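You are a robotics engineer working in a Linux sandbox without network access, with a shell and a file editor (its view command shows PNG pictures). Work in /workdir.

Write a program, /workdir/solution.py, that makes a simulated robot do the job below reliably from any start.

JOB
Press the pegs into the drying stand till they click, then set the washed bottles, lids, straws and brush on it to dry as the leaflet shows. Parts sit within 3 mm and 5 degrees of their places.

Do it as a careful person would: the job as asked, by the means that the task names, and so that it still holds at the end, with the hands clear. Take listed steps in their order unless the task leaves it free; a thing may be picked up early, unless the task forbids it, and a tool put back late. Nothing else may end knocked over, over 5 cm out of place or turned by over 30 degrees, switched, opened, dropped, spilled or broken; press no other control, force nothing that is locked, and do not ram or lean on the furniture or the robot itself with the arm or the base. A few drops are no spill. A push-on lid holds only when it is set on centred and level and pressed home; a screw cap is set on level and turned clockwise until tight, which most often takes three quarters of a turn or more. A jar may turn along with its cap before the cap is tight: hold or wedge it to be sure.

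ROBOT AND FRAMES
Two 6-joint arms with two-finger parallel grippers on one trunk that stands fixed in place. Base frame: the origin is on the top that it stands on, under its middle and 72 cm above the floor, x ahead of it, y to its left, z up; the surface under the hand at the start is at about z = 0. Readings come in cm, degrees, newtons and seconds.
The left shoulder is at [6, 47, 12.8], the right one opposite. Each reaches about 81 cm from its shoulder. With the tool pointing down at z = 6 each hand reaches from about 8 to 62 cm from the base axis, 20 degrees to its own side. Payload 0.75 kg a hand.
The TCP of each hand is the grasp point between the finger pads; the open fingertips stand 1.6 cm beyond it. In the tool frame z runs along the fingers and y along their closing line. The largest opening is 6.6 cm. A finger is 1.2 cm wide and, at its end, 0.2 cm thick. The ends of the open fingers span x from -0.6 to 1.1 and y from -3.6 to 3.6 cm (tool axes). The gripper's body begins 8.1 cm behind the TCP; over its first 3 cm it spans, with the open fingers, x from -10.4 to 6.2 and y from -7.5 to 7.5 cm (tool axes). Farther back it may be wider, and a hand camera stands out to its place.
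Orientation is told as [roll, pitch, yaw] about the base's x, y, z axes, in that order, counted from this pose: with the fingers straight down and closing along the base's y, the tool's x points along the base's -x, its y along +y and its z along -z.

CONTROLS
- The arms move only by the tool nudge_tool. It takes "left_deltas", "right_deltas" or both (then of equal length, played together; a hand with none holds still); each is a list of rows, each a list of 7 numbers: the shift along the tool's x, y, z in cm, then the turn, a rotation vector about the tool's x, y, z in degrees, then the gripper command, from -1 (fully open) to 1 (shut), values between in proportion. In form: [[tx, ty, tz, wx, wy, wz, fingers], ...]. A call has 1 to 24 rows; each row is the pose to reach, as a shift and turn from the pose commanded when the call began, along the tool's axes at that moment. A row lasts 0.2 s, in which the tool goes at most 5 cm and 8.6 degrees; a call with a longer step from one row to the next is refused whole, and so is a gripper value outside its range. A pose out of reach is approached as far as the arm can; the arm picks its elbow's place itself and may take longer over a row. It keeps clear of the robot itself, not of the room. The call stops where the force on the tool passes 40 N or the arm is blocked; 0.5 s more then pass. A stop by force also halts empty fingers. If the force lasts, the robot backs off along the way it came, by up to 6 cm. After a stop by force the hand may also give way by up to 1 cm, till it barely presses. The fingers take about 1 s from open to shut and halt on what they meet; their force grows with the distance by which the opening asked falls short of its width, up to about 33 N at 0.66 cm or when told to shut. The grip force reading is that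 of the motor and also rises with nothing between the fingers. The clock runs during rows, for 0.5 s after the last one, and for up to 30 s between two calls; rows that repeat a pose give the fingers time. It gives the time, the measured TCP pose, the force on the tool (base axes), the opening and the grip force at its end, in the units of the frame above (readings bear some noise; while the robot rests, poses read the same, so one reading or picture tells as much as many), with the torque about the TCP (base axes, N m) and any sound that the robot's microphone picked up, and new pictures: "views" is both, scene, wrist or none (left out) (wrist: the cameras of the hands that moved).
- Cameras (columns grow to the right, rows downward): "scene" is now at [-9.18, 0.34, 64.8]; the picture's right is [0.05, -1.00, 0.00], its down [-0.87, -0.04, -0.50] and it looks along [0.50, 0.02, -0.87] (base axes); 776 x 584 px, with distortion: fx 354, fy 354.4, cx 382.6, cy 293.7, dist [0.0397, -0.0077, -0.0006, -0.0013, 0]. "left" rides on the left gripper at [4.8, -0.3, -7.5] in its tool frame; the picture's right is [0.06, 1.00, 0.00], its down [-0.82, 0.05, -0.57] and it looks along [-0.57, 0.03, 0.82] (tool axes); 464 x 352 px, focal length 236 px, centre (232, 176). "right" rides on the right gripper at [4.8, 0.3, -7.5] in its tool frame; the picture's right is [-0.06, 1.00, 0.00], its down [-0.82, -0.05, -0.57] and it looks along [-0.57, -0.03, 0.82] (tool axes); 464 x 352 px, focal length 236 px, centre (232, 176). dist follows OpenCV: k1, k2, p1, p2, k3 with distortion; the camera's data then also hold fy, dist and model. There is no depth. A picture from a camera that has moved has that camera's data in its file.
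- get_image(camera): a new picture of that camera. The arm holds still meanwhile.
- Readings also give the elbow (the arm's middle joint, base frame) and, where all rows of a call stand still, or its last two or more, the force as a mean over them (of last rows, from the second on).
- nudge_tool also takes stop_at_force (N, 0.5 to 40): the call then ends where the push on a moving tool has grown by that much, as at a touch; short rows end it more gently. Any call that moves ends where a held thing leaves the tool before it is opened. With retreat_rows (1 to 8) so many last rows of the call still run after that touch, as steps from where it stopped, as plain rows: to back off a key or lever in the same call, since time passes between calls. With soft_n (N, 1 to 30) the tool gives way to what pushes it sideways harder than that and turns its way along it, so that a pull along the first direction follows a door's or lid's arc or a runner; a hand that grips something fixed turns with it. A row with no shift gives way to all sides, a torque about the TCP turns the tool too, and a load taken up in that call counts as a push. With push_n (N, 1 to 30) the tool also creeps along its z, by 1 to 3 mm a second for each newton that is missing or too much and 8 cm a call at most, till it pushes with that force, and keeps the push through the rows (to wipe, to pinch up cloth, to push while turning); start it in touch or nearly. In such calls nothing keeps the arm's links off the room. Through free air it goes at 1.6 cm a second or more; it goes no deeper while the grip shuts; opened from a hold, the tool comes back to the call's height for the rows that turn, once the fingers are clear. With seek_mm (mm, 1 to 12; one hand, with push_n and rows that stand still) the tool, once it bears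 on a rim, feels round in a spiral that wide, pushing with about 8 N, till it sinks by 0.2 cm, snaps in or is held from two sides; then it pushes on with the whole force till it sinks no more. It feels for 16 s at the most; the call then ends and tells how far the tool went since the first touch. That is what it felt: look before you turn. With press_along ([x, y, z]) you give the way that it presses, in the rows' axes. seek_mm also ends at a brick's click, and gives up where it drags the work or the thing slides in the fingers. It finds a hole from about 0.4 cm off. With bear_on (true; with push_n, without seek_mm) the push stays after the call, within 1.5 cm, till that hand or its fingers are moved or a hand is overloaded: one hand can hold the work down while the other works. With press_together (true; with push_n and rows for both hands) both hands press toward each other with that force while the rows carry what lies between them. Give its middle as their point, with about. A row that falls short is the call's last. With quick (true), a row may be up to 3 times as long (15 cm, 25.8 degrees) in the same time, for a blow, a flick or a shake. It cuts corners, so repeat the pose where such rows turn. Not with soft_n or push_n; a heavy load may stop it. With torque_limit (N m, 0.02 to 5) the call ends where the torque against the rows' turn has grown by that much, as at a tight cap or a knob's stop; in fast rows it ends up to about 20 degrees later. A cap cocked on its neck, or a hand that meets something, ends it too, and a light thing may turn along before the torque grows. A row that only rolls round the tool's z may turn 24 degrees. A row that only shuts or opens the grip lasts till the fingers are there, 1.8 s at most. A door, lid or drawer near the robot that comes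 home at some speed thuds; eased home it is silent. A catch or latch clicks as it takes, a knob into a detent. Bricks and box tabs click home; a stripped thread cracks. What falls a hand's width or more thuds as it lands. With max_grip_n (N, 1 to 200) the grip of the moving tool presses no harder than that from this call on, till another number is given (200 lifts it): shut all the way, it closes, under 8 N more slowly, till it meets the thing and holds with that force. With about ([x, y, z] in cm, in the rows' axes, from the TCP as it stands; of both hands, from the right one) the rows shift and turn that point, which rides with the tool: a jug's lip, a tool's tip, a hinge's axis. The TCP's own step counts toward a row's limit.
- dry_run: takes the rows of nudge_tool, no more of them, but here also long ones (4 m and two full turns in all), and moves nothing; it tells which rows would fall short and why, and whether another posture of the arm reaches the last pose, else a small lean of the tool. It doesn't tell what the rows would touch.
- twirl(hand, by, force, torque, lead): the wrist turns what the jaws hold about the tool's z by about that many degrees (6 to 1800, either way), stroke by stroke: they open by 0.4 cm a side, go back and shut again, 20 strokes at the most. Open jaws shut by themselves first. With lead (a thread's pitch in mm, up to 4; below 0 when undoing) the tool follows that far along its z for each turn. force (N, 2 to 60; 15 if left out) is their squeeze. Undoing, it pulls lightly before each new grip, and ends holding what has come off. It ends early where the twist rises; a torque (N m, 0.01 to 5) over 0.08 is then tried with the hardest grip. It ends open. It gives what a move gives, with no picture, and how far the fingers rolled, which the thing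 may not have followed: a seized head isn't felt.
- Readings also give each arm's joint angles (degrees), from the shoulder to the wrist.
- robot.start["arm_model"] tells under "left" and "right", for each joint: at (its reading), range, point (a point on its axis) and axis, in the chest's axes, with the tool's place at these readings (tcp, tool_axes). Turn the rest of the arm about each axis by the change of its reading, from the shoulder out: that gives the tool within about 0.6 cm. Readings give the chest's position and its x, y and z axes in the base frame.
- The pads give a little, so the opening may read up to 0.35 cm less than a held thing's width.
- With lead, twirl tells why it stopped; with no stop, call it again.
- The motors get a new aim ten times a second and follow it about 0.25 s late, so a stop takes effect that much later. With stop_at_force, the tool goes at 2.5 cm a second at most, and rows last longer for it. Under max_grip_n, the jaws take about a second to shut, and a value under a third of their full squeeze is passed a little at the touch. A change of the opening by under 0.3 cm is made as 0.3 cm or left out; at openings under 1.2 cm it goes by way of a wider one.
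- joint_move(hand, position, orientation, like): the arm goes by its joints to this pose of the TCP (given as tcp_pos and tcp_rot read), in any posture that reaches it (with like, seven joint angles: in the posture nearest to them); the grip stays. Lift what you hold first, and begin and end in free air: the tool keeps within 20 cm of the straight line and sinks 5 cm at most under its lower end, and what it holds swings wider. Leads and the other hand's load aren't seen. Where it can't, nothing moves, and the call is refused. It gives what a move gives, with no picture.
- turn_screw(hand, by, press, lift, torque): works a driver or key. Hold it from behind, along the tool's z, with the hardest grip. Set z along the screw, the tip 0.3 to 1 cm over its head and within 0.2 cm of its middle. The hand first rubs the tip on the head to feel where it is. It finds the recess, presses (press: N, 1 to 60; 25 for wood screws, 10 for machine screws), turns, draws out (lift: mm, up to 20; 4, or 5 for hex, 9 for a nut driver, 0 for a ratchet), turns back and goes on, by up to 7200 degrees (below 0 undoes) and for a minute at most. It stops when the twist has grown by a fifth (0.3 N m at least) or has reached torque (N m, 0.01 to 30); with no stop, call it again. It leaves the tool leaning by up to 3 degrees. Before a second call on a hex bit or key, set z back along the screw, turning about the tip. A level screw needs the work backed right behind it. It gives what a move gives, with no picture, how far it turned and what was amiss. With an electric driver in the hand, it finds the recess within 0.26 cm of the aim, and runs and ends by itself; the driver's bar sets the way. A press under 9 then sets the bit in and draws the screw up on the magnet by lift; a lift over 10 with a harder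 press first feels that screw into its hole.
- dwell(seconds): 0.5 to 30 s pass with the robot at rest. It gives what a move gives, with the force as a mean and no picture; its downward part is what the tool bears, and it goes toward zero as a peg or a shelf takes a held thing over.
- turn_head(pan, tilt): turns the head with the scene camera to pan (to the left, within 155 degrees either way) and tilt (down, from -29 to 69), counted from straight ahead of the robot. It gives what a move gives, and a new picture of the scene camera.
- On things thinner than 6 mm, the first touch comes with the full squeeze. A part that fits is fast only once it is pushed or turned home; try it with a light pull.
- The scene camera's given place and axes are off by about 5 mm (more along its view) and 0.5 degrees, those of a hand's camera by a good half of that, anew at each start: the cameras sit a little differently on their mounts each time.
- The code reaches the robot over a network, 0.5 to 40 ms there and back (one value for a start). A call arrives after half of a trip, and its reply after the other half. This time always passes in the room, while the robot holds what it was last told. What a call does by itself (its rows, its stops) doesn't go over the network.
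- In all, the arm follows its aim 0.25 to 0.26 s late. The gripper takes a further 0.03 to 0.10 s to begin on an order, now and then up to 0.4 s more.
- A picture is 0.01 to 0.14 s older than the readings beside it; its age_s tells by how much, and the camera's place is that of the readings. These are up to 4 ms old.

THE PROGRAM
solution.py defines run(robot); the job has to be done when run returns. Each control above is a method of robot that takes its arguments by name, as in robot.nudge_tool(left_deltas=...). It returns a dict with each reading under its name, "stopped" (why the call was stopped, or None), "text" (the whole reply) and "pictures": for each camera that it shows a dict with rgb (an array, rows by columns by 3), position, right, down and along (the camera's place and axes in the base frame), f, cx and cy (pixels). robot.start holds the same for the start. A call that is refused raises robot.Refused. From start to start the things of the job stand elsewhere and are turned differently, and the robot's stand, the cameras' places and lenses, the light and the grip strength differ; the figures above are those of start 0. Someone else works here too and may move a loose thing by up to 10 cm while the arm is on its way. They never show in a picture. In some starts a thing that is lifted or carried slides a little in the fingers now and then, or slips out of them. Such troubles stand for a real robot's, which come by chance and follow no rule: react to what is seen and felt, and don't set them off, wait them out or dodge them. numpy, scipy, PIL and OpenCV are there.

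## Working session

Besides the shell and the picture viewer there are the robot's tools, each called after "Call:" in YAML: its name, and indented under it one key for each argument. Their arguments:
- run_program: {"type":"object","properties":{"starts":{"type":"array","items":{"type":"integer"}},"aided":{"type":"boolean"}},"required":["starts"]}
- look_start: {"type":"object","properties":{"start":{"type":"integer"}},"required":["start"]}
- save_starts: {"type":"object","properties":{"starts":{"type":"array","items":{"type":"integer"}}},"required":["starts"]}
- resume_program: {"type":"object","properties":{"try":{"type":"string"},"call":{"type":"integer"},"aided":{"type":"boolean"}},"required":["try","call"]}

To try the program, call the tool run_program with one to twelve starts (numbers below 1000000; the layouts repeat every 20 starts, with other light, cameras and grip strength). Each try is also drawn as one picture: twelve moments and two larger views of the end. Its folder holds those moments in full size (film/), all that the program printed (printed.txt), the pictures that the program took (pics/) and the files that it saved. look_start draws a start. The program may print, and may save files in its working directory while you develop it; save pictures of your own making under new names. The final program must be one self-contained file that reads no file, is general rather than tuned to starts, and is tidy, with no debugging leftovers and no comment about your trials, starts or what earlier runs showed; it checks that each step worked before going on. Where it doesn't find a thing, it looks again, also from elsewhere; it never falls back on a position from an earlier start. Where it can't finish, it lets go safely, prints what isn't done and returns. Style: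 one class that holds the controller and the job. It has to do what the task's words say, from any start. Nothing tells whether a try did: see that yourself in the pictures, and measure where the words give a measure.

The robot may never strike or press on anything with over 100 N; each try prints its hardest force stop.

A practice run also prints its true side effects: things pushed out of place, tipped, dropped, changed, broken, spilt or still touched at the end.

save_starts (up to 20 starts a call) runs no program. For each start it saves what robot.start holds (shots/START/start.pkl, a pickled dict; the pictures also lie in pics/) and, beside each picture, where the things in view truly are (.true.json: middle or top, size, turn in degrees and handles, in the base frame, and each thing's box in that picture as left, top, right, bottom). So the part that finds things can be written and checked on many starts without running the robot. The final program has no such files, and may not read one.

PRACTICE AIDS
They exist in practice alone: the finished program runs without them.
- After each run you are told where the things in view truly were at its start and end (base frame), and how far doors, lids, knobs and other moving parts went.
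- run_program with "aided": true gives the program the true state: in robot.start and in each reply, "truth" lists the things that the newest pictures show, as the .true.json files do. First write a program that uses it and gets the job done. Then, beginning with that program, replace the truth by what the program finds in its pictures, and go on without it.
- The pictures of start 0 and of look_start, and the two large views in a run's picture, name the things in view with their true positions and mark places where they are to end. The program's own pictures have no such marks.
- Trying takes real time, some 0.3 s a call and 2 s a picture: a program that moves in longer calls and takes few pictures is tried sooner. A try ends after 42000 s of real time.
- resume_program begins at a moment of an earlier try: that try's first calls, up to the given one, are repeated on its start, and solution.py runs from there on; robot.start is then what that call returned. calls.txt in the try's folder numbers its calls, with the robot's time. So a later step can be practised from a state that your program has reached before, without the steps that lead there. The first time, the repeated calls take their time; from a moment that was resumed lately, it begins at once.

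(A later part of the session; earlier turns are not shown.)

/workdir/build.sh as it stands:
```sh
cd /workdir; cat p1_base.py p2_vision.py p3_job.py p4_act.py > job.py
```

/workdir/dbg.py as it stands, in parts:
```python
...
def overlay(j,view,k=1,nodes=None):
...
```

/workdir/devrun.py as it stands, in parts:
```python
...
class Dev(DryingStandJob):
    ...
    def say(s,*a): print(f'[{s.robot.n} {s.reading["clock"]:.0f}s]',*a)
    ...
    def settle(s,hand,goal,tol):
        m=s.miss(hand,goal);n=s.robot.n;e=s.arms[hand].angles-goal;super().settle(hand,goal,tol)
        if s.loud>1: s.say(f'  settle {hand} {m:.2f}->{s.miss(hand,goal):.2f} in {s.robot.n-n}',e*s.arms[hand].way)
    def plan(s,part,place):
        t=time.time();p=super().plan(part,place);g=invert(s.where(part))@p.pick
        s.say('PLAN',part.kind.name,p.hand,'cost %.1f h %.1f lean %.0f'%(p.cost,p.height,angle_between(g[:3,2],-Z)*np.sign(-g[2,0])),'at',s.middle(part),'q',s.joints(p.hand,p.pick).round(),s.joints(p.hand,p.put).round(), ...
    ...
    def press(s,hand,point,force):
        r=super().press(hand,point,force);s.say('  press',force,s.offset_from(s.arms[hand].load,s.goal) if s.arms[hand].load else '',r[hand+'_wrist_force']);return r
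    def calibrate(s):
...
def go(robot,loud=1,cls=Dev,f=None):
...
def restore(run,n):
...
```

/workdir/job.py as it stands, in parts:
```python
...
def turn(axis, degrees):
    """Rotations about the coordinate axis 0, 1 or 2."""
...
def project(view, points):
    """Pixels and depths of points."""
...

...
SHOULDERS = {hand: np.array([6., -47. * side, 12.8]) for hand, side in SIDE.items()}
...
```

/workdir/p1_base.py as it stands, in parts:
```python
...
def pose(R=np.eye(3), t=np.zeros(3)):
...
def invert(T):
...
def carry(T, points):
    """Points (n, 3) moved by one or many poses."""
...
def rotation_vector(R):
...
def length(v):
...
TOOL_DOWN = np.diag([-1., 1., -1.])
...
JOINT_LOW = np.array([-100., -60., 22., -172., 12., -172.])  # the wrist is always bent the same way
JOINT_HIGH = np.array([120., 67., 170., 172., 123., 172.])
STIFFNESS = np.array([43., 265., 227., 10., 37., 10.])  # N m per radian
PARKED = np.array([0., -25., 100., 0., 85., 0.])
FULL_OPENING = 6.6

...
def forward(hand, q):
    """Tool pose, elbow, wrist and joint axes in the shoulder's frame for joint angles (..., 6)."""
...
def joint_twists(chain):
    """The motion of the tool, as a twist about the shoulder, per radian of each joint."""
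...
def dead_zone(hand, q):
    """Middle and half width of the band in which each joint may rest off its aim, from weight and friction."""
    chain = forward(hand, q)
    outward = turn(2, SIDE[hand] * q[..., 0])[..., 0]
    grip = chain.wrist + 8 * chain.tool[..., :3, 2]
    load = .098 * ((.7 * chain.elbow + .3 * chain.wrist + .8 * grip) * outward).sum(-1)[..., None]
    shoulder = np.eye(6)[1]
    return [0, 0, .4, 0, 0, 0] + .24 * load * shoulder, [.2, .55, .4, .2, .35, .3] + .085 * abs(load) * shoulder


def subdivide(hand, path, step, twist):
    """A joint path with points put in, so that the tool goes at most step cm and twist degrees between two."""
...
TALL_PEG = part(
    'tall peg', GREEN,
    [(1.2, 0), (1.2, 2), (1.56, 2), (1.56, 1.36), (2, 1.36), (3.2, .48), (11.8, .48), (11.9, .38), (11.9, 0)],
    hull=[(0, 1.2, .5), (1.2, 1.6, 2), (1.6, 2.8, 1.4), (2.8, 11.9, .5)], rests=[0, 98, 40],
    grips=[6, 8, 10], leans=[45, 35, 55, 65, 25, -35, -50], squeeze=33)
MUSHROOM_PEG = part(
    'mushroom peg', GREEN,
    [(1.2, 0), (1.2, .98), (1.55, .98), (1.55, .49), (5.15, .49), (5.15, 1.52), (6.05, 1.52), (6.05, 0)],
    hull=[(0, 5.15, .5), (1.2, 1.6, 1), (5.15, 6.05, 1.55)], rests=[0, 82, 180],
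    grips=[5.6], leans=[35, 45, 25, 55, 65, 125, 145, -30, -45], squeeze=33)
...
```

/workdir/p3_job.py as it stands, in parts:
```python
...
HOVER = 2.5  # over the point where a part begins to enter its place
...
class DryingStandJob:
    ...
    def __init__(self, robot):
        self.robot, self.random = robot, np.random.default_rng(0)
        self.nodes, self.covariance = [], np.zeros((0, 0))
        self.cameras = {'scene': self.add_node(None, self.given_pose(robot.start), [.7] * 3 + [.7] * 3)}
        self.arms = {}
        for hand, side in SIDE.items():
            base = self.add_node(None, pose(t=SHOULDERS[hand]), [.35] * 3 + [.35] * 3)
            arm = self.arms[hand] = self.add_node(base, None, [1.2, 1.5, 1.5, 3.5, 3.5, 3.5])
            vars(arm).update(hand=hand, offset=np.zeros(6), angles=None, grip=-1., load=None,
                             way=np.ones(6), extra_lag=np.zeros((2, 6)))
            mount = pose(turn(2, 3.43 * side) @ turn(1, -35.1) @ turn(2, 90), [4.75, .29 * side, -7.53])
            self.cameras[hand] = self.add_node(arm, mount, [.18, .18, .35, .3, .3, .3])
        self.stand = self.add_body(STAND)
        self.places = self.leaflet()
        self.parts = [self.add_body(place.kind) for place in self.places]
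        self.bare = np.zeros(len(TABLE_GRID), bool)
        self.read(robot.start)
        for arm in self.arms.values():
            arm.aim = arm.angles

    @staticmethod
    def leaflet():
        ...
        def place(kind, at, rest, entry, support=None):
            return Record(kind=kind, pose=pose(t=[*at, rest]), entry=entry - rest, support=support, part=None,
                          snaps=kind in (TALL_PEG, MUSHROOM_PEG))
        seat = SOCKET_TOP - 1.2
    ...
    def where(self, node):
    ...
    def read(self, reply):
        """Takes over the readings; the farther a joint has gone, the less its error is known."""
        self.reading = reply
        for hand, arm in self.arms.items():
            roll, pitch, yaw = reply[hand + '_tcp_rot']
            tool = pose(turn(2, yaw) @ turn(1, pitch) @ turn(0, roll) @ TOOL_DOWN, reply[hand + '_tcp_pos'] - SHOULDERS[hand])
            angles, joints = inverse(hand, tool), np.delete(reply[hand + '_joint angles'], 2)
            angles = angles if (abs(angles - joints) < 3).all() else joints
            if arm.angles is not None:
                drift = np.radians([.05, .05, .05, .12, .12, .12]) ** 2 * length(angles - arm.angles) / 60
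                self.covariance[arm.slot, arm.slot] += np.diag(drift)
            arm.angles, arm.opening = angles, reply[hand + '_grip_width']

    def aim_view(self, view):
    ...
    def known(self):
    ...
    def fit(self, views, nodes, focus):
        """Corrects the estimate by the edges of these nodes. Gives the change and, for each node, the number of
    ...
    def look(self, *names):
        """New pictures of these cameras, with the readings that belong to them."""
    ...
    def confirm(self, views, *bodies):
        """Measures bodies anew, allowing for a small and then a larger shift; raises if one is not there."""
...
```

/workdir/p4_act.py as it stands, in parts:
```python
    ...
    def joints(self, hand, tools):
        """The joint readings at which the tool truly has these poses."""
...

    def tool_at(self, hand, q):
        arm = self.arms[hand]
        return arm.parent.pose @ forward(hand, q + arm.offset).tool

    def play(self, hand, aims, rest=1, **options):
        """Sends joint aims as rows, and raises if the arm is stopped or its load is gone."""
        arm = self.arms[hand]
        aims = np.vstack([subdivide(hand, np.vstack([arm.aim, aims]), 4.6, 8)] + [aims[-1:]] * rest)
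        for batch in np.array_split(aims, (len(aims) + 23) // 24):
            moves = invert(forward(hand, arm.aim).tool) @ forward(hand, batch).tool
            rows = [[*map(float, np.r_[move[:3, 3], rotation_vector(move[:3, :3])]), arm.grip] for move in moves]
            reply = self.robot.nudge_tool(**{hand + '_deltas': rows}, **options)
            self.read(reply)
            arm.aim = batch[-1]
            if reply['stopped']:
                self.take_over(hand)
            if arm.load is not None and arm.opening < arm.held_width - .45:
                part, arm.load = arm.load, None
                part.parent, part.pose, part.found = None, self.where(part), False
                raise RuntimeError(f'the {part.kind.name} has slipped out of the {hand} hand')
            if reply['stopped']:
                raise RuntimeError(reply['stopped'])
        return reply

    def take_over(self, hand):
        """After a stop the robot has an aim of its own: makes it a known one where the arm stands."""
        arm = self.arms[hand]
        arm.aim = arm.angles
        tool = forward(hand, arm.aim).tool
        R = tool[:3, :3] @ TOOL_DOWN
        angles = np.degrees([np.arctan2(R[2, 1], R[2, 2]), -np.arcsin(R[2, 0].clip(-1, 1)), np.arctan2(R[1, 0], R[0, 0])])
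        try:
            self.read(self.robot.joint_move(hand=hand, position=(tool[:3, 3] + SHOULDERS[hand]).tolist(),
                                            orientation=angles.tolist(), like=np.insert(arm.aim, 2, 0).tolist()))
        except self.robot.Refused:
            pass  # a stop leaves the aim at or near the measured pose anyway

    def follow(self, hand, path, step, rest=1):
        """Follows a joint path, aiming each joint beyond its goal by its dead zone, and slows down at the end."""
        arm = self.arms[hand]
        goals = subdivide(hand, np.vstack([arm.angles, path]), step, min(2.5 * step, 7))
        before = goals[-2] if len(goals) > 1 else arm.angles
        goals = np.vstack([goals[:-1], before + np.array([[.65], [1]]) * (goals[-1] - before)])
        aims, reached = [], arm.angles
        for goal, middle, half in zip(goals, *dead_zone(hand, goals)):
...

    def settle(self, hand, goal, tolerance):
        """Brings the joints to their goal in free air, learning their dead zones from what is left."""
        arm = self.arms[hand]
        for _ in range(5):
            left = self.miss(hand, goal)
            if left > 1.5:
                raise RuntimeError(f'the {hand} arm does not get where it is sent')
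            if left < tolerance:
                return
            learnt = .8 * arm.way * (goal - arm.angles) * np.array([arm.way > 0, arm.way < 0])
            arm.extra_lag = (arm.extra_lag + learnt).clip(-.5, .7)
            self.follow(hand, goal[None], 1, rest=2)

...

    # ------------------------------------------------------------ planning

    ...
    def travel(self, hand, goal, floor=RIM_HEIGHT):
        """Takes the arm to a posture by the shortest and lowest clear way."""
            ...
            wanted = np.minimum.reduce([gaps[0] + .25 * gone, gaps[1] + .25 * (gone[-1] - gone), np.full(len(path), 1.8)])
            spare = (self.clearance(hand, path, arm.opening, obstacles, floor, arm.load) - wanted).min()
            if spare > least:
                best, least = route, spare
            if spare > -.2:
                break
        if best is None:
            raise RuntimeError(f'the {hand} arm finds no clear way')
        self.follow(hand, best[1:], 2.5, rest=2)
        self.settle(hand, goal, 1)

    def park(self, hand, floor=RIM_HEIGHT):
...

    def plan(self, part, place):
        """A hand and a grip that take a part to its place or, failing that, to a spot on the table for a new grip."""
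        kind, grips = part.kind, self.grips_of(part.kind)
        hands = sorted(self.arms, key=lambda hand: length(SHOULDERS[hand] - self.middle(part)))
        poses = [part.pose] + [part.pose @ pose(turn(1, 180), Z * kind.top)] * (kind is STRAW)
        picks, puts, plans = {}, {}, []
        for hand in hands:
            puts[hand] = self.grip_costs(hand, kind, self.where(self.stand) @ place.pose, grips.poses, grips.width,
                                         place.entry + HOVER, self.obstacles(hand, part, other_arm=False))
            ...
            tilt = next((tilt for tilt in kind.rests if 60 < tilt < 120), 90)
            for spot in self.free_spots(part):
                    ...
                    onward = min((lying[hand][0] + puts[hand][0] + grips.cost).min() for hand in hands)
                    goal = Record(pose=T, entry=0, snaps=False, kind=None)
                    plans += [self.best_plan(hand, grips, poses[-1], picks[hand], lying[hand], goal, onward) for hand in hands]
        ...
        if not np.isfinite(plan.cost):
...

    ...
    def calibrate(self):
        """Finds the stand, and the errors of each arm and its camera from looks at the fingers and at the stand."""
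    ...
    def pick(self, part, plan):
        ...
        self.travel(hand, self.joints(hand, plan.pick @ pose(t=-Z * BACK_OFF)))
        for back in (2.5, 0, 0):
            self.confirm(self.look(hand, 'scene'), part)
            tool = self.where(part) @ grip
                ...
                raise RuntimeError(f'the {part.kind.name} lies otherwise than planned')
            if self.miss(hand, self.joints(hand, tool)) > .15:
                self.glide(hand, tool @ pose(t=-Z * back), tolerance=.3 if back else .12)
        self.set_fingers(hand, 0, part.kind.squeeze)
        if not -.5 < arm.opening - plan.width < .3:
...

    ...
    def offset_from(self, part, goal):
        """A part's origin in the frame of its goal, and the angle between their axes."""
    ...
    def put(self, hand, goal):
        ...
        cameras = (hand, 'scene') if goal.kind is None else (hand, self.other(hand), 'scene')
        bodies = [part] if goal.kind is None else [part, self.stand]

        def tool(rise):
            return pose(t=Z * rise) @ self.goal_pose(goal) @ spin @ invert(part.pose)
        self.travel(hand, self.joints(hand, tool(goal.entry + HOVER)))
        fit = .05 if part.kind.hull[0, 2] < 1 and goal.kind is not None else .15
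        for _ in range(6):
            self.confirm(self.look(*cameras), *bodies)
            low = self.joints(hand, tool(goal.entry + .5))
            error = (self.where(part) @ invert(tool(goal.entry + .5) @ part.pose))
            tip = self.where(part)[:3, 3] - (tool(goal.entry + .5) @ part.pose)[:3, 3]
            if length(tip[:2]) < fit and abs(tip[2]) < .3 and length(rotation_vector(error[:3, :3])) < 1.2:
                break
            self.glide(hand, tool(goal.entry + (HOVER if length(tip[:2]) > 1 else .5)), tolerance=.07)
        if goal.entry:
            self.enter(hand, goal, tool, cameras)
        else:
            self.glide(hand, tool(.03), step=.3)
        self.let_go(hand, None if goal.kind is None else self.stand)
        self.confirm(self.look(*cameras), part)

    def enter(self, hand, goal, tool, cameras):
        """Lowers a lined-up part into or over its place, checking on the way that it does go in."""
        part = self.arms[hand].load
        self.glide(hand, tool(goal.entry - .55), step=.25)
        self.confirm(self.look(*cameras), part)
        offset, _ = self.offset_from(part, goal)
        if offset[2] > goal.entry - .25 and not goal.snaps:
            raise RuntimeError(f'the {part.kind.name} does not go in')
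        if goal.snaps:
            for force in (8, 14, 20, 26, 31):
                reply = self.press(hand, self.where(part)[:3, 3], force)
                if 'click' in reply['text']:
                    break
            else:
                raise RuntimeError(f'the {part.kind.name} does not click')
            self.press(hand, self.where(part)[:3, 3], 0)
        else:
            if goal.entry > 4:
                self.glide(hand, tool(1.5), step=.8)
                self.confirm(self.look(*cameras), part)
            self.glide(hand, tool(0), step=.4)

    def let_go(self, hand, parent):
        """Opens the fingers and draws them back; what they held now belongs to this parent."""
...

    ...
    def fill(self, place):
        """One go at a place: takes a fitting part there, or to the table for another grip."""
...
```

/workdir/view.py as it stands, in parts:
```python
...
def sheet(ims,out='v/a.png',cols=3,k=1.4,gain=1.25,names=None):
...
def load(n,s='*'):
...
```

```bash
cd /workdir && python3 - <<'E'
import re
p=open('p1_base.py').read()
p=p.replace("STIFFNESS = np.array([43., 265., 227., 10., 37., 10.])","STIFFNESS = np.array([330., 230., 230., 46., 150., 25.])")
p=p.replace("return [0, 0, .4, 0, 0, 0] + .24 * load * shoulder, [.2, .55, .4, .2, .35, .3] + .085 * abs(load) * shoulder",
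"return [0, .17, .43, 0, .12, 0] + .19 * load * shoulder, [.17, .42, .43, .14, .23, .17] + .11 * abs(load) * shoulder")
p=p.replace("PARKED = np.array([0., -25., 100., 0., 85., 0.])\n","")
open('p1_base.py','w').write(p)
p=open('p3_job.py').read()
p=p.replace("""grip=-1., load=None,
                             way=np.ones(6), extra_lag=np.zeros((2, 6)))""","""grip=-1., load=None, way=np.ones(6))""")
p=p.replace("""        self.read(robot.start)
        for arm in self.arms.values():
            arm.aim = arm.angles
""","""        self.read(robot.start)
""")
open('p3_job.py','w').write(p)
p=open('p4_act.py').read()
a=p.index("    def play(");b=p.index("    # ------------------------------------------------------------ planning")
p=p[:a]+'''    def play(self, hand, aims, rest=1, **options):
        """Sends joint aims as rows, and raises if the arm is stopped or its load is gone."""
        arm = self.arms[hand]
        aims = np.vstack([subdivide(hand, np.vstack([arm.aim, aims]), 4.6, 8)] + [aims[-1:]] * rest)
        for batch in np.array_split(aims, (len(aims) + 23) // 24):
            moves = invert(forward(hand, arm.aim).tool) @ forward(hand, batch).tool
            rows = [[*map(float, np.r_[move[:3, 3], rotation_vector(move[:3, :3])]), arm.grip] for move in moves]
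            reply = self.robot.nudge_tool(**{hand + '_deltas': rows}, **options)
            self.read(reply)
            arm.aim = batch[-1]
            if reply['stopped']:
                self.set_aim(hand, arm.angles)
            if arm.load is not None and arm.opening < arm.held_width - .45:
                part, arm.load = arm.load, None
                part.parent, part.pose, part.found = None, self.where(part), False
                raise RuntimeError(f'the {part.kind.name} has slipped out of the {hand} hand')
            if reply['stopped']:
                raise RuntimeError(reply['stopped'])

    def set_aim(self, hand, aim):
        """Rows count from the robot's own aim, which drifts and is changed by stops: this makes it a known one."""
        arm = self.arms[hand]
        arm.aim, arm.bias = aim, np.zeros(6)
        tool = forward(hand, aim).tool
        R = tool[:3, :3] @ TOOL_DOWN
        angles = np.degrees([np.arctan2(R[2, 1], R[2, 2]), -np.arcsin(R[2, 0].clip(-1, 1)), np.arctan2(R[1, 0], R[0, 0])])
        try:
            self.read(self.robot.joint_move(hand=hand, position=(tool[:3, 3] + SHOULDERS[hand]).tolist(),
                                            orientation=angles.tolist(), like=np.insert(aim, 2, 0).tolist()))
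        except self.robot.Refused:
            pass  # the robot's aim is then close by, and the bias takes up the rest

    def follow(self, hand, path, step, free=True):
        """Follows a joint path, aiming each joint beyond its goal by its dead zone, and slows down at the end.
        In free air, what is left over is learnt for the next move."""
        arm = self.arms[hand]
        goals = subdivide(hand, np.vstack([arm.angles, path]), step, min(2.5 * step, 7))
        before = goals[-2] if len(goals) > 1 else arm.angles
        goals = np.vstack([goals[:-1], before + np.array([[.65], [1]]) * (goals[-1] - before)])
        aims, reached = [], arm.angles
        for goal, middle, half in zip(goals, *dead_zone(hand, goals)):
            moving = abs(goal - reached) > .03
            arm.way, reached = np.where(moving, np.sign(goal - reached), arm.way), np.where(moving, goal, reached)
            aims.append(goal - middle + arm.way * half - arm.bias)
        self.play(hand, np.array(aims), rest=2)
        if free:
            if self.miss(hand, goals[-1]) > 1.3:
                self.set_aim(hand, arm.angles - dead_zone(hand, arm.angles)[0])
                raise RuntimeError(f'the {hand} arm does not get where it is sent')
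            arm.bias = (arm.bias + .3 * (arm.angles - goals[-1])).clip(-1, 1)

    def miss(self, hand, goal):
        """How far the tool, or a point a hand's width from it, is from where these joint angles put it."""
        error = invert(forward(hand, goal).tool) @ forward(hand, self.arms[hand].angles).tool
        return length(error[:3, 3]) + 6 * np.radians(length(rotation_vector(error[:3, :3])))

    def glide(self, hand, tool, step=1.2, free=True):
        """Moves the tool straight to a pose."""
        start = self.where(self.arms[hand])
        twist = np.radians(rotation_vector(start[:3, :3].T @ tool[:3, :3]))
        shares = np.linspace(0, 1, int(length(tool[:3, 3] - start[:3, 3]) / step + 8 * length(twist)) + 2)[1:]
        path = self.joints(hand, np.array([pose(start[:3, :3] @ cv2.Rodrigues(twist * share)[0],
                                                start[:3, 3] + share * (tool[:3, 3] - start[:3, 3])) for share in shares]))
        hops = abs(np.diff(np.vstack([self.arms[hand].angles, path]), axis=0))
        if not ((path > JOINT_LOW - 6) & (path < JOINT_HIGH + 2) & (hops < 40)).all():
            raise RuntimeError(f'the {hand} arm cannot go straight to its pose')
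        self.follow(hand, path, 1.2 * step, free)

    def set_fingers(self, hand, opening, squeeze=200):
        arm = self.arms[hand]
        arm.grip = float(np.clip(1 - 2 * opening / FULL_OPENING, -1, 1))
        self.play(hand, arm.aim[None], rest=3 if opening == 0 else 1, max_grip_n=squeeze)

    def force(self, hand):
        return np.array(self.reading[hand + '_wrist_force'])

    def press(self, hand, point, force):
        """Brings the push of the tool toward this force, straight down on a point: each joint's aim is changed
        by the torque that it lacks."""
        arm = self.arms[hand]
        chain, felt = forward(hand, arm.angles + arm.offset), self.force(hand)
        lever = carry(invert(arm.parent.pose), point[None])[0]
        moment = np.cross(chain.tool[:3, 3], felt) + 100 * np.array(self.reading[hand + '_ft_torque'])
        lacking = (np.r_[felt, moment] - force * np.r_[Z, np.cross(lever, Z)]) @ joint_twists(chain) / 100
        self.play(hand, np.linspace(arm.aim, arm.aim + np.degrees(lacking / STIFFNESS), 4)[1:], rest=2)

    def relax(self, hand):
        """Aims the joints where they stand, so that the tool presses no more."""
        arm = self.arms[hand]
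        self.play(hand, np.linspace(arm.aim, arm.angles - dead_zone(hand, arm.angles)[0] - arm.bias, 4)[1:])

'''+p[b:]
p=p.replace("""        self.follow(hand, best[1:], 2.5, rest=2)
        self.settle(hand, goal, 1)
""","""        self.follow(hand, best[1:], 2.5)
""")
p=p.replace("""        for hand, arm in self.arms.items():
            self.fit([views[hand]], [arm], [arm])
""","""        for hand, arm in self.arms.items():
            self.fit([views[hand]], [arm], [arm])
        for hand, arm in self.arms.items():
            self.set_aim(hand, arm.angles - dead_zone(hand, arm.angles)[0])
""")
p=p.replace("""        for back in (2.5, 0, 0):
""","""        self.set_aim(hand, arm.aim)
        for back in (2.2, 0):
""")
p=p.replace("""            if self.miss(hand, self.joints(hand, tool)) > .15:
                self.glide(hand, tool @ pose(t=-Z * back), tolerance=.3 if back else .12)
""","""            self.glide(hand, tool @ pose(t=-Z * back), step=.8)
        if self.miss(hand, self.joints(hand, tool)) > .25:
            self.glide(hand, tool)
""")
a=p.index("        self.travel(hand, self.joints(hand, tool(goal.entry + HOVER)))");b=p.index("    def let_go(")
p=p[:a]+'''        self.travel(hand, self.joints(hand, tool(goal.entry + HOVER)))
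        for _ in range(4):
            self.line_up(hand, goal, tool, cameras)
            if self.enter(hand, goal, tool, cameras):
                break
            self.glide(hand, tool(goal.entry + 1.2), step=.5, free=False)
        else:
            raise RuntimeError(f'the {part.kind.name} does not go in')
        self.relax(hand)
        self.let_go(hand, None if goal.kind is None else self.stand)
        self.confirm(self.look(*cameras), part)

    def line_up(self, hand, goal, tool, cameras):
        """Brings the held part just over its entry. Corrections ride on moves downward, which are the most exact."""
        part = self.arms[hand].load
        bodies = [part] if goal.kind is None else [part, self.stand]
        for _ in range(4):
            self.confirm(self.look(*cameras), *bodies)
            offset, tilt = self.offset_from(part, goal)
            if length(offset[:2]) < .3 and tilt < 2 and .7 < offset[2] - goal.entry < 1.7:
                break
            if length(offset[:2]) > 1 or tilt > 6 or offset[2] < goal.entry + 1.5:
                self.glide(hand, tool(goal.entry + HOVER))
            self.glide(hand, tool(goal.entry + 1.2), step=.6)
        for tries in range(5):
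            if tries:
                self.glide(hand, tool(goal.entry + 1.6), step=.6)
                self.glide(hand, tool(goal.entry + 1.1), step=.6)
            self.glide(hand, tool(goal.entry + .45), step=.4)
            if length(self.offset_from(part, goal)[0][:2]) < goal.slack + .015 * tries:
                return

    def enter(self, hand, goal, tool, cameras):
        """Lowers a lined-up part into or over its place; tells whether it went all the way."""
        part = self.arms[hand].load
        if goal.entry:
            self.glide(hand, tool(goal.entry - .6), step=.25, free=False)
            self.confirm(self.look(*cameras), part, self.stand)
            offset, _ = self.offset_from(part, goal)
            if offset[2] > goal.entry - .2 or length(offset[:2]) > goal.slack + .25:
                return False
        if goal.snaps:
            return self.snap(hand, goal)
        for rise in np.r_[np.arange(goal.entry - 3, 1, -3), .5 if goal.entry > 1.5 else [], -.25]:
            self.glide(hand, tool(rise), step=.6 if rise > 0 else .25, free=False)
            if self.offset_from(part, goal)[0][2] > max(rise, 0) + .5:
                return False
        return True

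    def snap(self, hand, goal):
        """Presses a peg that stands in its socket, harder and harder, until it clicks."""
        part = self.arms[hand].load
        for force in (7, 12, 17, 22, 27, 31, 33, 33):
            self.press(hand, self.where(part)[:3, 3], force)
            offset, tilt = self.offset_from(part, goal)
            if 'click' in self.reading['text'] or length(offset[:2]) > .7 or tilt > 7:
                break
        clicked = 'click' in self.reading['text']
        if not clicked:
            self.relax(hand)
        return clicked

'''+p[b:]
p=p.replace("""        bodies = [part] if goal.kind is None else [part, self.stand]

        def tool""","""
        def tool""")
p=p.replace("goal = Record(pose=T, entry=0, snaps=False, kind=None)","goal = Record(pose=T, entry=0, slack=.4, snaps=False, kind=None)")
open('p4_act.py','w').write(p)
p=open('p3_job.py').read()
p=p.replace("""                          snaps=kind in (TALL_PEG, MUSHROOM_PEG))""","""                          slack=.07 if kind.hull[0, 2] < 1 else .12, snaps=kind in (TALL_PEG, MUSHROOM_PEG))""")
open('p3_job.py','w').write(p)
p=open('devrun.py').read()
a=p.index("    def settle(");b=p.index("    def plan(")
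p=p[:a]+'''    def glide(s,hand,tool,step=1.2,free=True):
        try: super().glide(hand,tool,step,free)
        finally:
            a=s.arms[hand]
            if s.loud>1:
                if a.load and getattr(s,'goal',None): o,t=s.offset_from(a.load,s.goal);s.say('  glide',(s.where(a)-tool)[:3,3],'off',o,'%.1f'%t,s.force(hand))
                else: s.say('  glide',(s.where(a)-tool)[:3,3],s.force(hand))
'''+p[b:]
p=p.replace("""        r=super().press(hand,point,force);s.say('  press',force,s.offset_from(s.arms[hand].load,s.goal) if s.arms[hand].load else '',r[hand+'_wrist_force']);return r""",
"""        super().press(hand,point,force);o,t=s.offset_from(s.arms[hand].load,s.goal);s.say('  press',force,o,'%.1f'%t,s.force(hand),s.reading[hand+'_ft_torque'])""")
p=p.replace("""        if s.loud>1:
            for b in s.known(): print('   ',b.kind.name,middle(s,b),s.where(b)[:3,2])
""","")
open('devrun.py','w').write(p)
E
sh build.sh; cat > solution.py <<'E'
import sys; sys.path.insert(0,'/workdir')
import devrun
def f(j):
    j.calibrate()
    for p in j.places[:1]+j.places[3:4]: j.fill(p)
def run(robot): devrun.go(robot,2,f=f)
E
```

```text
(no output)
```

Call:
run_program:
  starts: [0]

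```text
start 0: the program ran to its end; ended at 170 s after 75 calls; force stops 0; side effects: dryer tall0 is still touched; picture: runs/014_start0/film.png
truly, at the start (base frame, cm): drying stand base middle [24.2, 2.9, 2.4], turned -98.0 degrees; teal open bottle middle [39.7, 25.5, 7.4], turned -1.0 degrees; teal bottle lid middle [32.0, 33.9, 2.1], turned -1.0 degrees; thick straw middle [20.2, 34.0, 1.8], turned -1.0 degrees; orange open bottle middle [40.0, 41.9, 7.4], turned -1.0 degrees; orange bottle lid middle [31.9, 25.7, 2.1], turned -1.0 degrees; thick straw middle [23.4, 34.0, 1.8], turned -1.0 degrees; red open bottle middle [39.8, 33.7, 7.4], turned -1.0 degrees; red bottle lid middle [32.2, 42.1, 2.1], turned -1.0 degrees; thick straw middle [26.6, 33.9, 1.8], turned -1.0 degrees; small brush middle [21.5, -31.6, 2.5], turned 86.0 degrees; tall peg middle [38.2, -25.1, 6.6], turned -3.0 degrees; mushroom peg middle [29.7, -24.7, 3.7], turned -3.0 degrees; tall peg middle [37.8, -32.6, 6.6], turned -3.0 degrees; mushroom peg middle [29.3, -32.1, 3.7], turned -3.0 degrees; tall peg middle [37.4, -40.1, 6.6], turned -3.0 degrees
truly, at the end (base frame, cm): drying stand base middle [24.3, 3.1, 4.0], turned -98.0 degrees; teal open bottle middle [39.7, 25.5, 7.4], turned -1.0 degrees; teal bottle lid middle [32.0, 33.9, 2.1], turned -1.0 degrees; thick straw middle [20.2, 34.0, 1.8], turned -1.0 degrees; orange open bottle middle [40.0, 41.9, 7.4], turned -1.0 degrees; orange bottle lid middle [31.9, 25.7, 2.1], turned -1.0 degrees; thick straw middle [23.4, 34.0, 1.8], turned -1.0 degrees; red open bottle middle [39.8, 33.7, 7.4], turned -1.0 degrees; red bottle lid middle [32.2, 42.1, 2.1], turned -1.0 degrees; thick straw middle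 [26.6, 33.9, 1.8], turned -1.0 degrees; small brush middle [21.5, -31.6, 2.5], turned 84.0 degrees; tall peg middle [29.9, 12.9, 9.9], turned 72.0 degrees; tall peg middle [37.8, -32.6, 6.6], turned -3.0 degrees; tall peg middle [37.4, -40.1, 6.6], turned -3.0 degrees; draining tray middle [31.2, 33.9, 0.9], turned -91.0 degrees; drying stand leaflet middle [55.4, 47.5, 13.3], turned -89.0 degrees
.08  1.04] 0.4 [0.2 1.  7.6]
[59 144s]   obs [('tall peg', 126.0, 0.92), ('stand', 228.0, 0.9)] wrong []
[59 144s]   held [ 4.35 -0.01  4.58] pitch -43.5 side 0.0 w 0.84 [-0.22  0.23  1.07] 2.212830574933242
[60 146s]   glide [ 0.02 -0.02  0.4 ] off [0.  0.  2.8] 0.3 [-1.  -1.3 -4.4]
[61 147s]   obs [('tall peg', 121.0, 0.93), ('stand', 268.0, 0.93)] wrong []
[61 147s]   held [ 4.43 -0.01  4.51] pitch -44.6 side 0.1 w 0.84 [ 0.07 -0.06  2.85] 1.0936531110764864
[62 150s]   glide [-0.04  0.02 -0.11] off [ 0.   -0.07  1.54] 0.2 [0.4 1.7 2.8]
[63 152s]   glide [-0.07 -0.04  0.33] off [ 0.05 -0.05  0.93] 0.1 [0.3 0.2 4.4]
[64 152s]   obs [('tall peg', 127.0, 0.94), ('stand', 226.0, 0.93)] wrong []
[64 152s]   held [ 4.34 -0.01  4.66] pitch -43.6 side 0.0 w 0.84 [-0.07  0.07  0.89] 1.209880885882882
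[65 154s]   press 7 [-0.13  0.13  0.78] 1.3 [-0.7 -0.8  7.1] [-0.04, -0.05, 0.03]
[66 156s]   press 12 [-0.07  0.11  0.52] 1.2 [ 0.7  2.9 11.9] [0.09, 0.04, 0.06]
[67 157s]   press 17 [-0.04  0.07  0.35] 1.0 [ 2.2  4.2 18.1] [-0.13, -0.08, -0.03]
[68 159s]   press 22 [-0.01  0.04  0.31] 0.9 [-0.2 -5.3 18.1] [0.14, -0.13, 0.14]
   [69] TEXT ['heard: snap']
[69 160s]   press 27 [ 0.19 -0.03 -0.08] 0.5 [ 2.1  4.3 28.1] [0.12, 0.06, 0.01]
[70 162s]   press 31 [ 0.19 -0.01 -0.14] 0.4 [ 1.7  5.6 28.3] [-0.14, -0.1, -0.07]
[71 163s]   press 33 [ 0.2  -0.03 -0.27] 0.2 [ 0.7 -4.6 29. ] [0.16, -0.13, 0.1]
[72 165s]   press 33 [ 0.34 -0.16 -0.88] 0.2 [ 2.2 10.7 29.1] [0.04, -0.1, -0.02]
[74 169s]   glide [-0.14 -0.1  -0.54] off [ 0.17 -0.15  1.86] 0.6 [-0.8  0.6 -6. ]
[75 170s]   obs [('tall peg', 0.0, 0.0), ('stand', 0.0, 0.0)] wrong [('stand', 7), ('tall peg', 9)]
[75 170s]   obs [('tall peg', 123.0, 0.93), ('stand', 0.0, 0.0)] wrong [('stand', 7)]
[75 170s]   held [3.32 0.07 4.39] pitch -39.4 side -1.0 w 0.87 [-0.29  0.25  2.82] 3.6930333582511374
Traceback (most recent call last):
  File "/workdir/job.py", line 1343, in put
    self.line_up(hand, goal, tool, cameras)
    ~~~~~~~~~~~~^^^^^^^^^^^^^^^^^^^^^^^^^^^
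  File "/workdir/job.py", line 1358, in line_up
    self.confirm(self.look(*cameras), *bodies)
    ~~~~~~~~~~~~^^^^^^^^^^^^^^^^^^^^^^^^^^^^^^
  File "/workdir/devrun.py", line 44, in confirm
    try: super().confirm(views,*b)
         ~~~~~~~~~~~~~~~^^^^^^^^^^
  File "/workdir/job.py", line 843, in confirm
    raise RuntimeError(f'the {bodies[0].kind.name} is not seen where it should be')
RuntimeError: the stand is not seen where it should be
[75 170s] END real 171s
```

```bash
cd /workdir; sed -n '1,200p' runs/014_start0/printed.txt | grep -v "  obs" | head -42 | cut -c1-170
```

```text
[29 81s] left [-0.25  0.16 -0.1   1.26 -1.22 -0.13] [0.42 0.22 0.35 0.13 0.28 0.32]
[29 81s] right [ 0.74 -0.12 -0.17 -3.25 -0.88  2.64] [0.41 0.21 0.38 0.13 0.29 0.27]
[29 81s] missing []
[30 88s] PLAN tall peg right cost 1.9 h 6.0 lean 45 at [ 38.6  -25.31   6.35] q [ 54.  18. 111. -46.  70. 121.] [ 75.  42.  66. -39.  44.  62.]  0.6s
[38 109s]   glide [-0.02  0.13 -0.  ] [-0.3  1.   2.6]
[40 112s]   glide [-0.01  0.03 -0.05] [0.3 1.4 1.9]
[42 115s]   glide [0.06 0.06 0.06] [ 1.4  1.3 -4.4]
[43 116s]   held [4.48 0.   4.48] pitch -45.0 side -0.2 w 0.84
[45 122s]   held [ 4.49 -0.    4.42] pitch -45.4 side -0.1 w 0.84 [0.16 0.07 3.48] 0.7972067384551335
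[46 124s]   glide [-0.03 -0.06 -0.14] off [ 0.09 -0.02  2.26] 0.3 [-1.1  1.5  2.2]
[47 124s]   held [ 4.5  -0.01  4.42] pitch -45.3 side 0.0 w 0.84 [ 0.11 -0.01  2.24] 0.3368746281290998
[48 126s]   glide [ 0.06 -0.07 -0.14] off [0.1  0.07 1.51] 0.4 [-0.1  0.7  2.3]
[49 128s]   glide [0.07 0.01 0.08] off [-0.05  0.05  2.88] 0.4 [ 1.2  2.  -4.3]
[50 130s]   glide [-0.05  0.   -0.07] off [-0.01 -0.05  2.23] 0.2 [0.4 1.4 2.9]
[51 131s]   glide [ 0.   -0.08 -0.24] off [ 0.1  -0.02  1.41] 0.3 [-0.6 -3.5  0.9]
[52 133s]   glide [0.02 0.04 0.12] off [-0.04  0.02  2.92] 0.0 [ 1.  -0.2 -3.5]
[53 134s]   glide [-0.1  -0.03 -0.18] off [ 0.05 -0.09  2.12] 0.1 [-0.2 -2.2  1.4]
[54 136s]   glide [ 0.03 -0.1  -0.28] off [0.13 0.06 1.37] 0.4 [-1.2 -5.6  0.6]
[55 138s]   glide [-0.08  0.1   0.24] off [-0.08 -0.08  3.04] 0.1 [ 1.1  2.9 -3.3]
[56 139s]   glide [-0.02  0.1   0.04] off [-0.13 -0.03  2.34] 0.3 [-0.1  1.7  2.5]
[57 141s]   glide [ 0.04 -0.04  0.02] off [0.02 0.03 1.67] 0.2 [0.  0.4 2. ]
[58 143s]   glide [0.04 0.06 0.44] off [-0.07  0.08  1.04] 0.4 [0.2 1.  7.6]
[59 144s]   held [ 4.35 -0.01  4.58] pitch -43.5 side 0.0 w 0.84 [-0.22  0.23  1.07] 2.212830574933242
[60 146s]   glide [ 0.02 -0.02  0.4 ] off [0.  0.  2.8] 0.3 [-1.  -1.3 -4.4]
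[61 147s]   held [ 4.43 -0.01  4.51] pitch -44.6 side 0.1 w 0.84 [ 0.07 -0.06  2.85] 1.0936531110764864
[62 150s]   glide [-0.04  0.02 -0.11] off [ 0.   -0.07  1.54] 0.2 [0.4 1.7 2.8]
[63 152s]   glide [-0.07 -0.04  0.33] off [ 0.05 -0.05  0.93] 0.1 [0.3 0.2 4.4]
[64 152s]   held [ 4.34 -0.01  4.66] pitch -43.6 side 0.0 w 0.84 [-0.07  0.07  0.89] 1.209880885882882
[65 154s]   press 7 [-0.13  0.13  0.78] 1.3 [-0.7 -0.8  7.1] [-0.04, -0.05, 0.03]
[66 156s]   press 12 [-0.07  0.11  0.52] 1.2 [ 0.7  2.9 11.9] [0.09, 0.04, 0.06]
[67 157s]   press 17 [-0.04  0.07  0.35] 1.0 [ 2.2  4.2 18.1] [-0.13, -0.08, -0.03]
[68 159s]   press 22 [-0.01  0.04  0.31] 0.9 [-0.2 -5.3 18.1] [0.14, -0.13, 0.14]
   [69] TEXT ['heard: snap']
[69 160s]   press 27 [ 0.19 -0.03 -0.08] 0.5 [ 2.1  4.3 28.1] [0.12, 0.06, 0.01]
[70 162s]   press 31 [ 0.19 -0.01 -0.14] 0.4 [ 1.7  5.6 28.3] [-0.14, -0.1, -0.07]
[71 163s]   press 33 [ 0.2  -0.03 -0.27] 0.2 [ 0.7 -4.6 29. ] [0.16, -0.13, 0.1]
[72 165s]   press 33 [ 0.34 -0.16 -0.88] 0.2 [ 2.2 10.7 29.1] [0.04, -0.1, -0.02]
[74 169s]   glide [-0.14 -0.1  -0.54] off [ 0.17 -0.15  1.86] 0.6 [-0.8  0.6 -6. ]
[75 170s]   held [3.32 0.07 4.39] pitch -39.4 side -1.0 w 0.87 [-0.29  0.25  2.82] 3.6930333582511374
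Traceback (most recent call last):
  File "/workdir/job.py", line 1343, in put
    self.line_up(hand, goal, tool, cameras)
```

```bash
cd /workdir && cat > zoom.py <<'E'
from devrun import *
import sys
run=int(sys.argv[1]);rows=[];K=int(os.environ.get('K',5));W=int(os.environ.get('W',36))
for n in map(int,sys.argv[2:]):
    j,v=restore(run,n);j.loud=0
    f=[a.load for a in j.arms.values() if a.load]
    try: j.confirm(v,*f,j.stand)
    except RuntimeError as e: print(e)
    p=j.where(f[0])[:3,3]+Z*float(os.environ.get('H',.8)) if f else np.array(eval(os.environ['P']),float)
    for x in v[:2]:
        j.aim_view(x);c=project(x,p[None])[0][0].astype(int).clip(W,x.size-W)
        o=overlay(j,x,K)[(c[1]-W)*K:(c[1]+W)*K,(c[0]-W)*K:(c[0]+W)*K]
        rows.append(o)
V.sheet(rows,cols=4,k=1,gain=1.15)
E
python3 zoom.py 14 47 59 61 64
```

```text
(no output)
```

View /workdir/v/a.png

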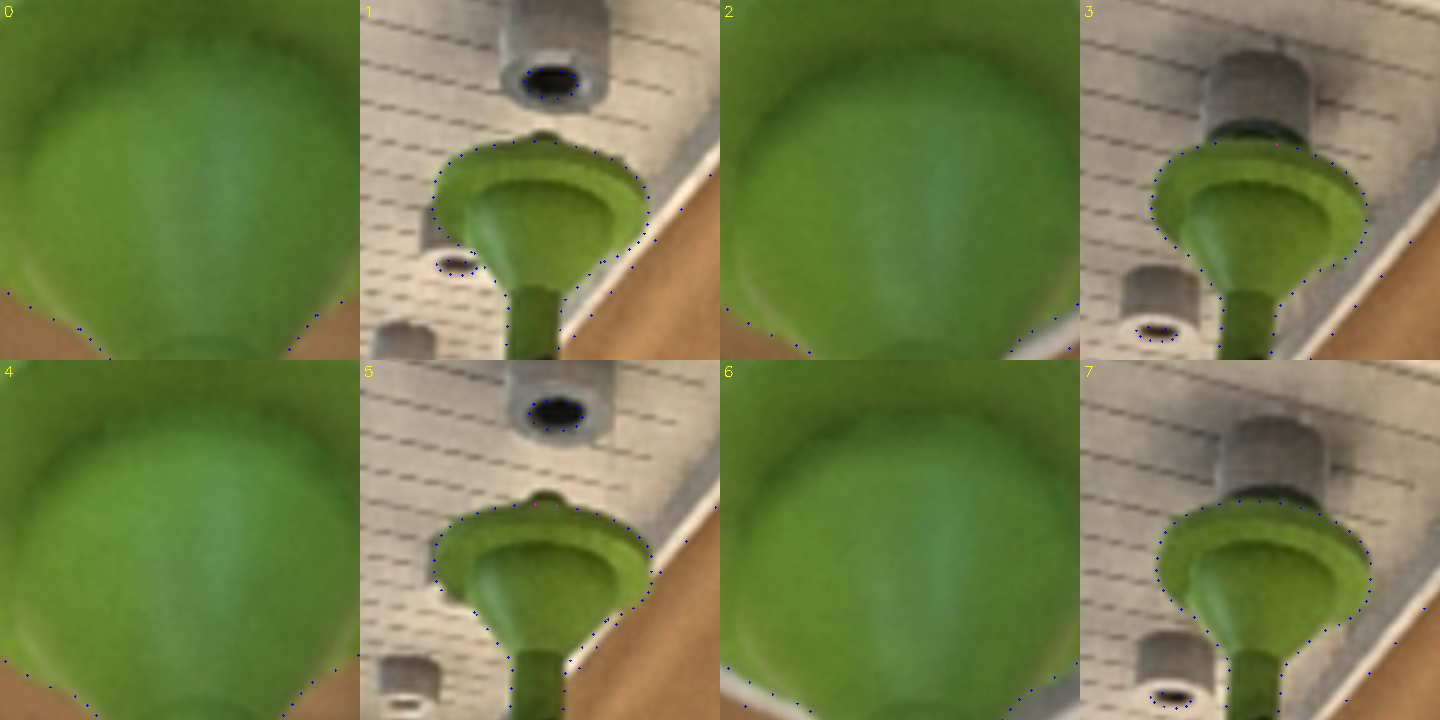

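```bash
cd /workdir && python3 - <<'E'
import json,glob
f=sorted(glob.glob('shots/0/**/*scene*.true.json',recursive=True))[0]
d=json.load(open(f));d=d if isinstance(d,list) else d.get('things',d)
seen=set()
for t in d:
    if t['name'] not in seen: seen.add(t['name']);print({k:v for k,v in t.items() if k!='box'})
E
cat > t13.py <<'E'
from devrun import *
rows=[];K=9;W=20
for n in (45,47,61):
    j,v=restore(14,n);j.loud=0
    f=[a.load for a in j.arms.values() if a.load]
    j.confirm(v,*f,j.stand);x=v[1];j.aim_view(x);T=j.where(f[0])
    c=project(x,T[:3,3][None])[0][0].astype(int)
    im=cv2.resize(x.rgb,None,fx=K,fy=K,interpolation=cv2.INTER_CUBIC)
    for h,col in ((0,(255,0,0)),(-.3,(0,0,255))):
        for p in project(x,carry(T,turn(2,np.arange(0,360,15))[:,:,0]*.48+Z*h))[0]: cv2.circle(im,tuple(int(u) for u in (p+.5)*K-.5),1,col,-1)
    rows.append(im[(c[1]-W)*K:(c[1]+W)*K,(c[0]-W)*K:(c[0]+W)*K]);d=x.t-T[:3,3];print(d,np.degrees(np.arcsin(d[2]/length(d))))
V.sheet(rows,cols=3,k=1,gain=1.15)
E
python3 t13.py
```

```text
{'name': 'drying stand base', 'centre': [24.2, 2.9, 2.4], 'size': [31.0, 17.0, 4.8], 'yaw': -98.0, 'tilt': 0, 'foot_top_z': [0.0, 4.8]}
{'name': 'teal open bottle', 'centre': [39.7, 25.5, 7.4], 'size': [5.2, 5.2, 14.0], 'yaw': -1.0, 'tilt': 0, 'foot_top_z': [0.4, 14.4]}
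{'name': 'teal bottle lid', 'centre': [32.0, 33.9, 2.1], 'size': [4.5, 4.5, 3.3], 'yaw': -1.0, 'tilt': 0, 'foot_top_z': [0.4, 3.7]}
{'name': 'thick straw', 'centre': [20.2, 34.0, 1.8], 'size': [0.8, 0.8, 14.0], 'yaw': -1.0, 'tilt': 90, 'foot_top_z': [1.3, 2.3]}
{'name': 'orange open bottle', 'centre': [40.0, 41.9, 7.4], 'size': [5.2, 5.2, 14.0], 'yaw': -1.0, 'tilt': 0, 'foot_top_z': [0.4, 14.4]}
{'name': 'orange bottle lid', 'centre': [31.9, 25.7, 2.1], 'size': [4.5, 4.5, 3.3], 'yaw': -1.0, 'tilt': 0, 'foot_top_z': [0.4, 3.7]}
{'name': 'red open bottle', 'centre': [39.8, 33.7, 7.4], 'size': [5.2, 5.2, 14.0], 'yaw': -1.0, 'tilt': 0, 'foot_top_z': [0.4, 14.4]}
{'name': 'red bottle lid', 'centre': [32.2, 42.1, 2.1], 'size': [4.5, 4.5, 3.3], 'yaw': -1.0, 'tilt': 0, 'foot_top_z': [0.4, 3.7]}
{'name': 'small brush', 'centre': [21.5, -31.6, 2.5], 'size': [3.0, 3.0, 18.6], 'yaw': 86.0, 'tilt': 94, 'foot_top_z': [0.4, 4.6]}
{'name': 'tall peg', 'centre': [38.2, -25.1, 6.6], 'size': [4.0, 4.0, 12.0], 'yaw': -3.0, 'tilt': 0, 'foot_top_z': [0.6, 12.6]}
{'name': 'mushroom peg', 'centre': [29.7, -24.7, 3.7], 'size': [3.1, 3.1, 6.2], 'yaw': -3.0, 'tilt': 0, 'foot_top_z': [0.6, 6.8]}
[-2.19 20.13 11.02] 28.555398540579514
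[-2.12 20.08 12.28] 31.317305980695547
[-2.05 20.   11.65] 30.07967332755426
```

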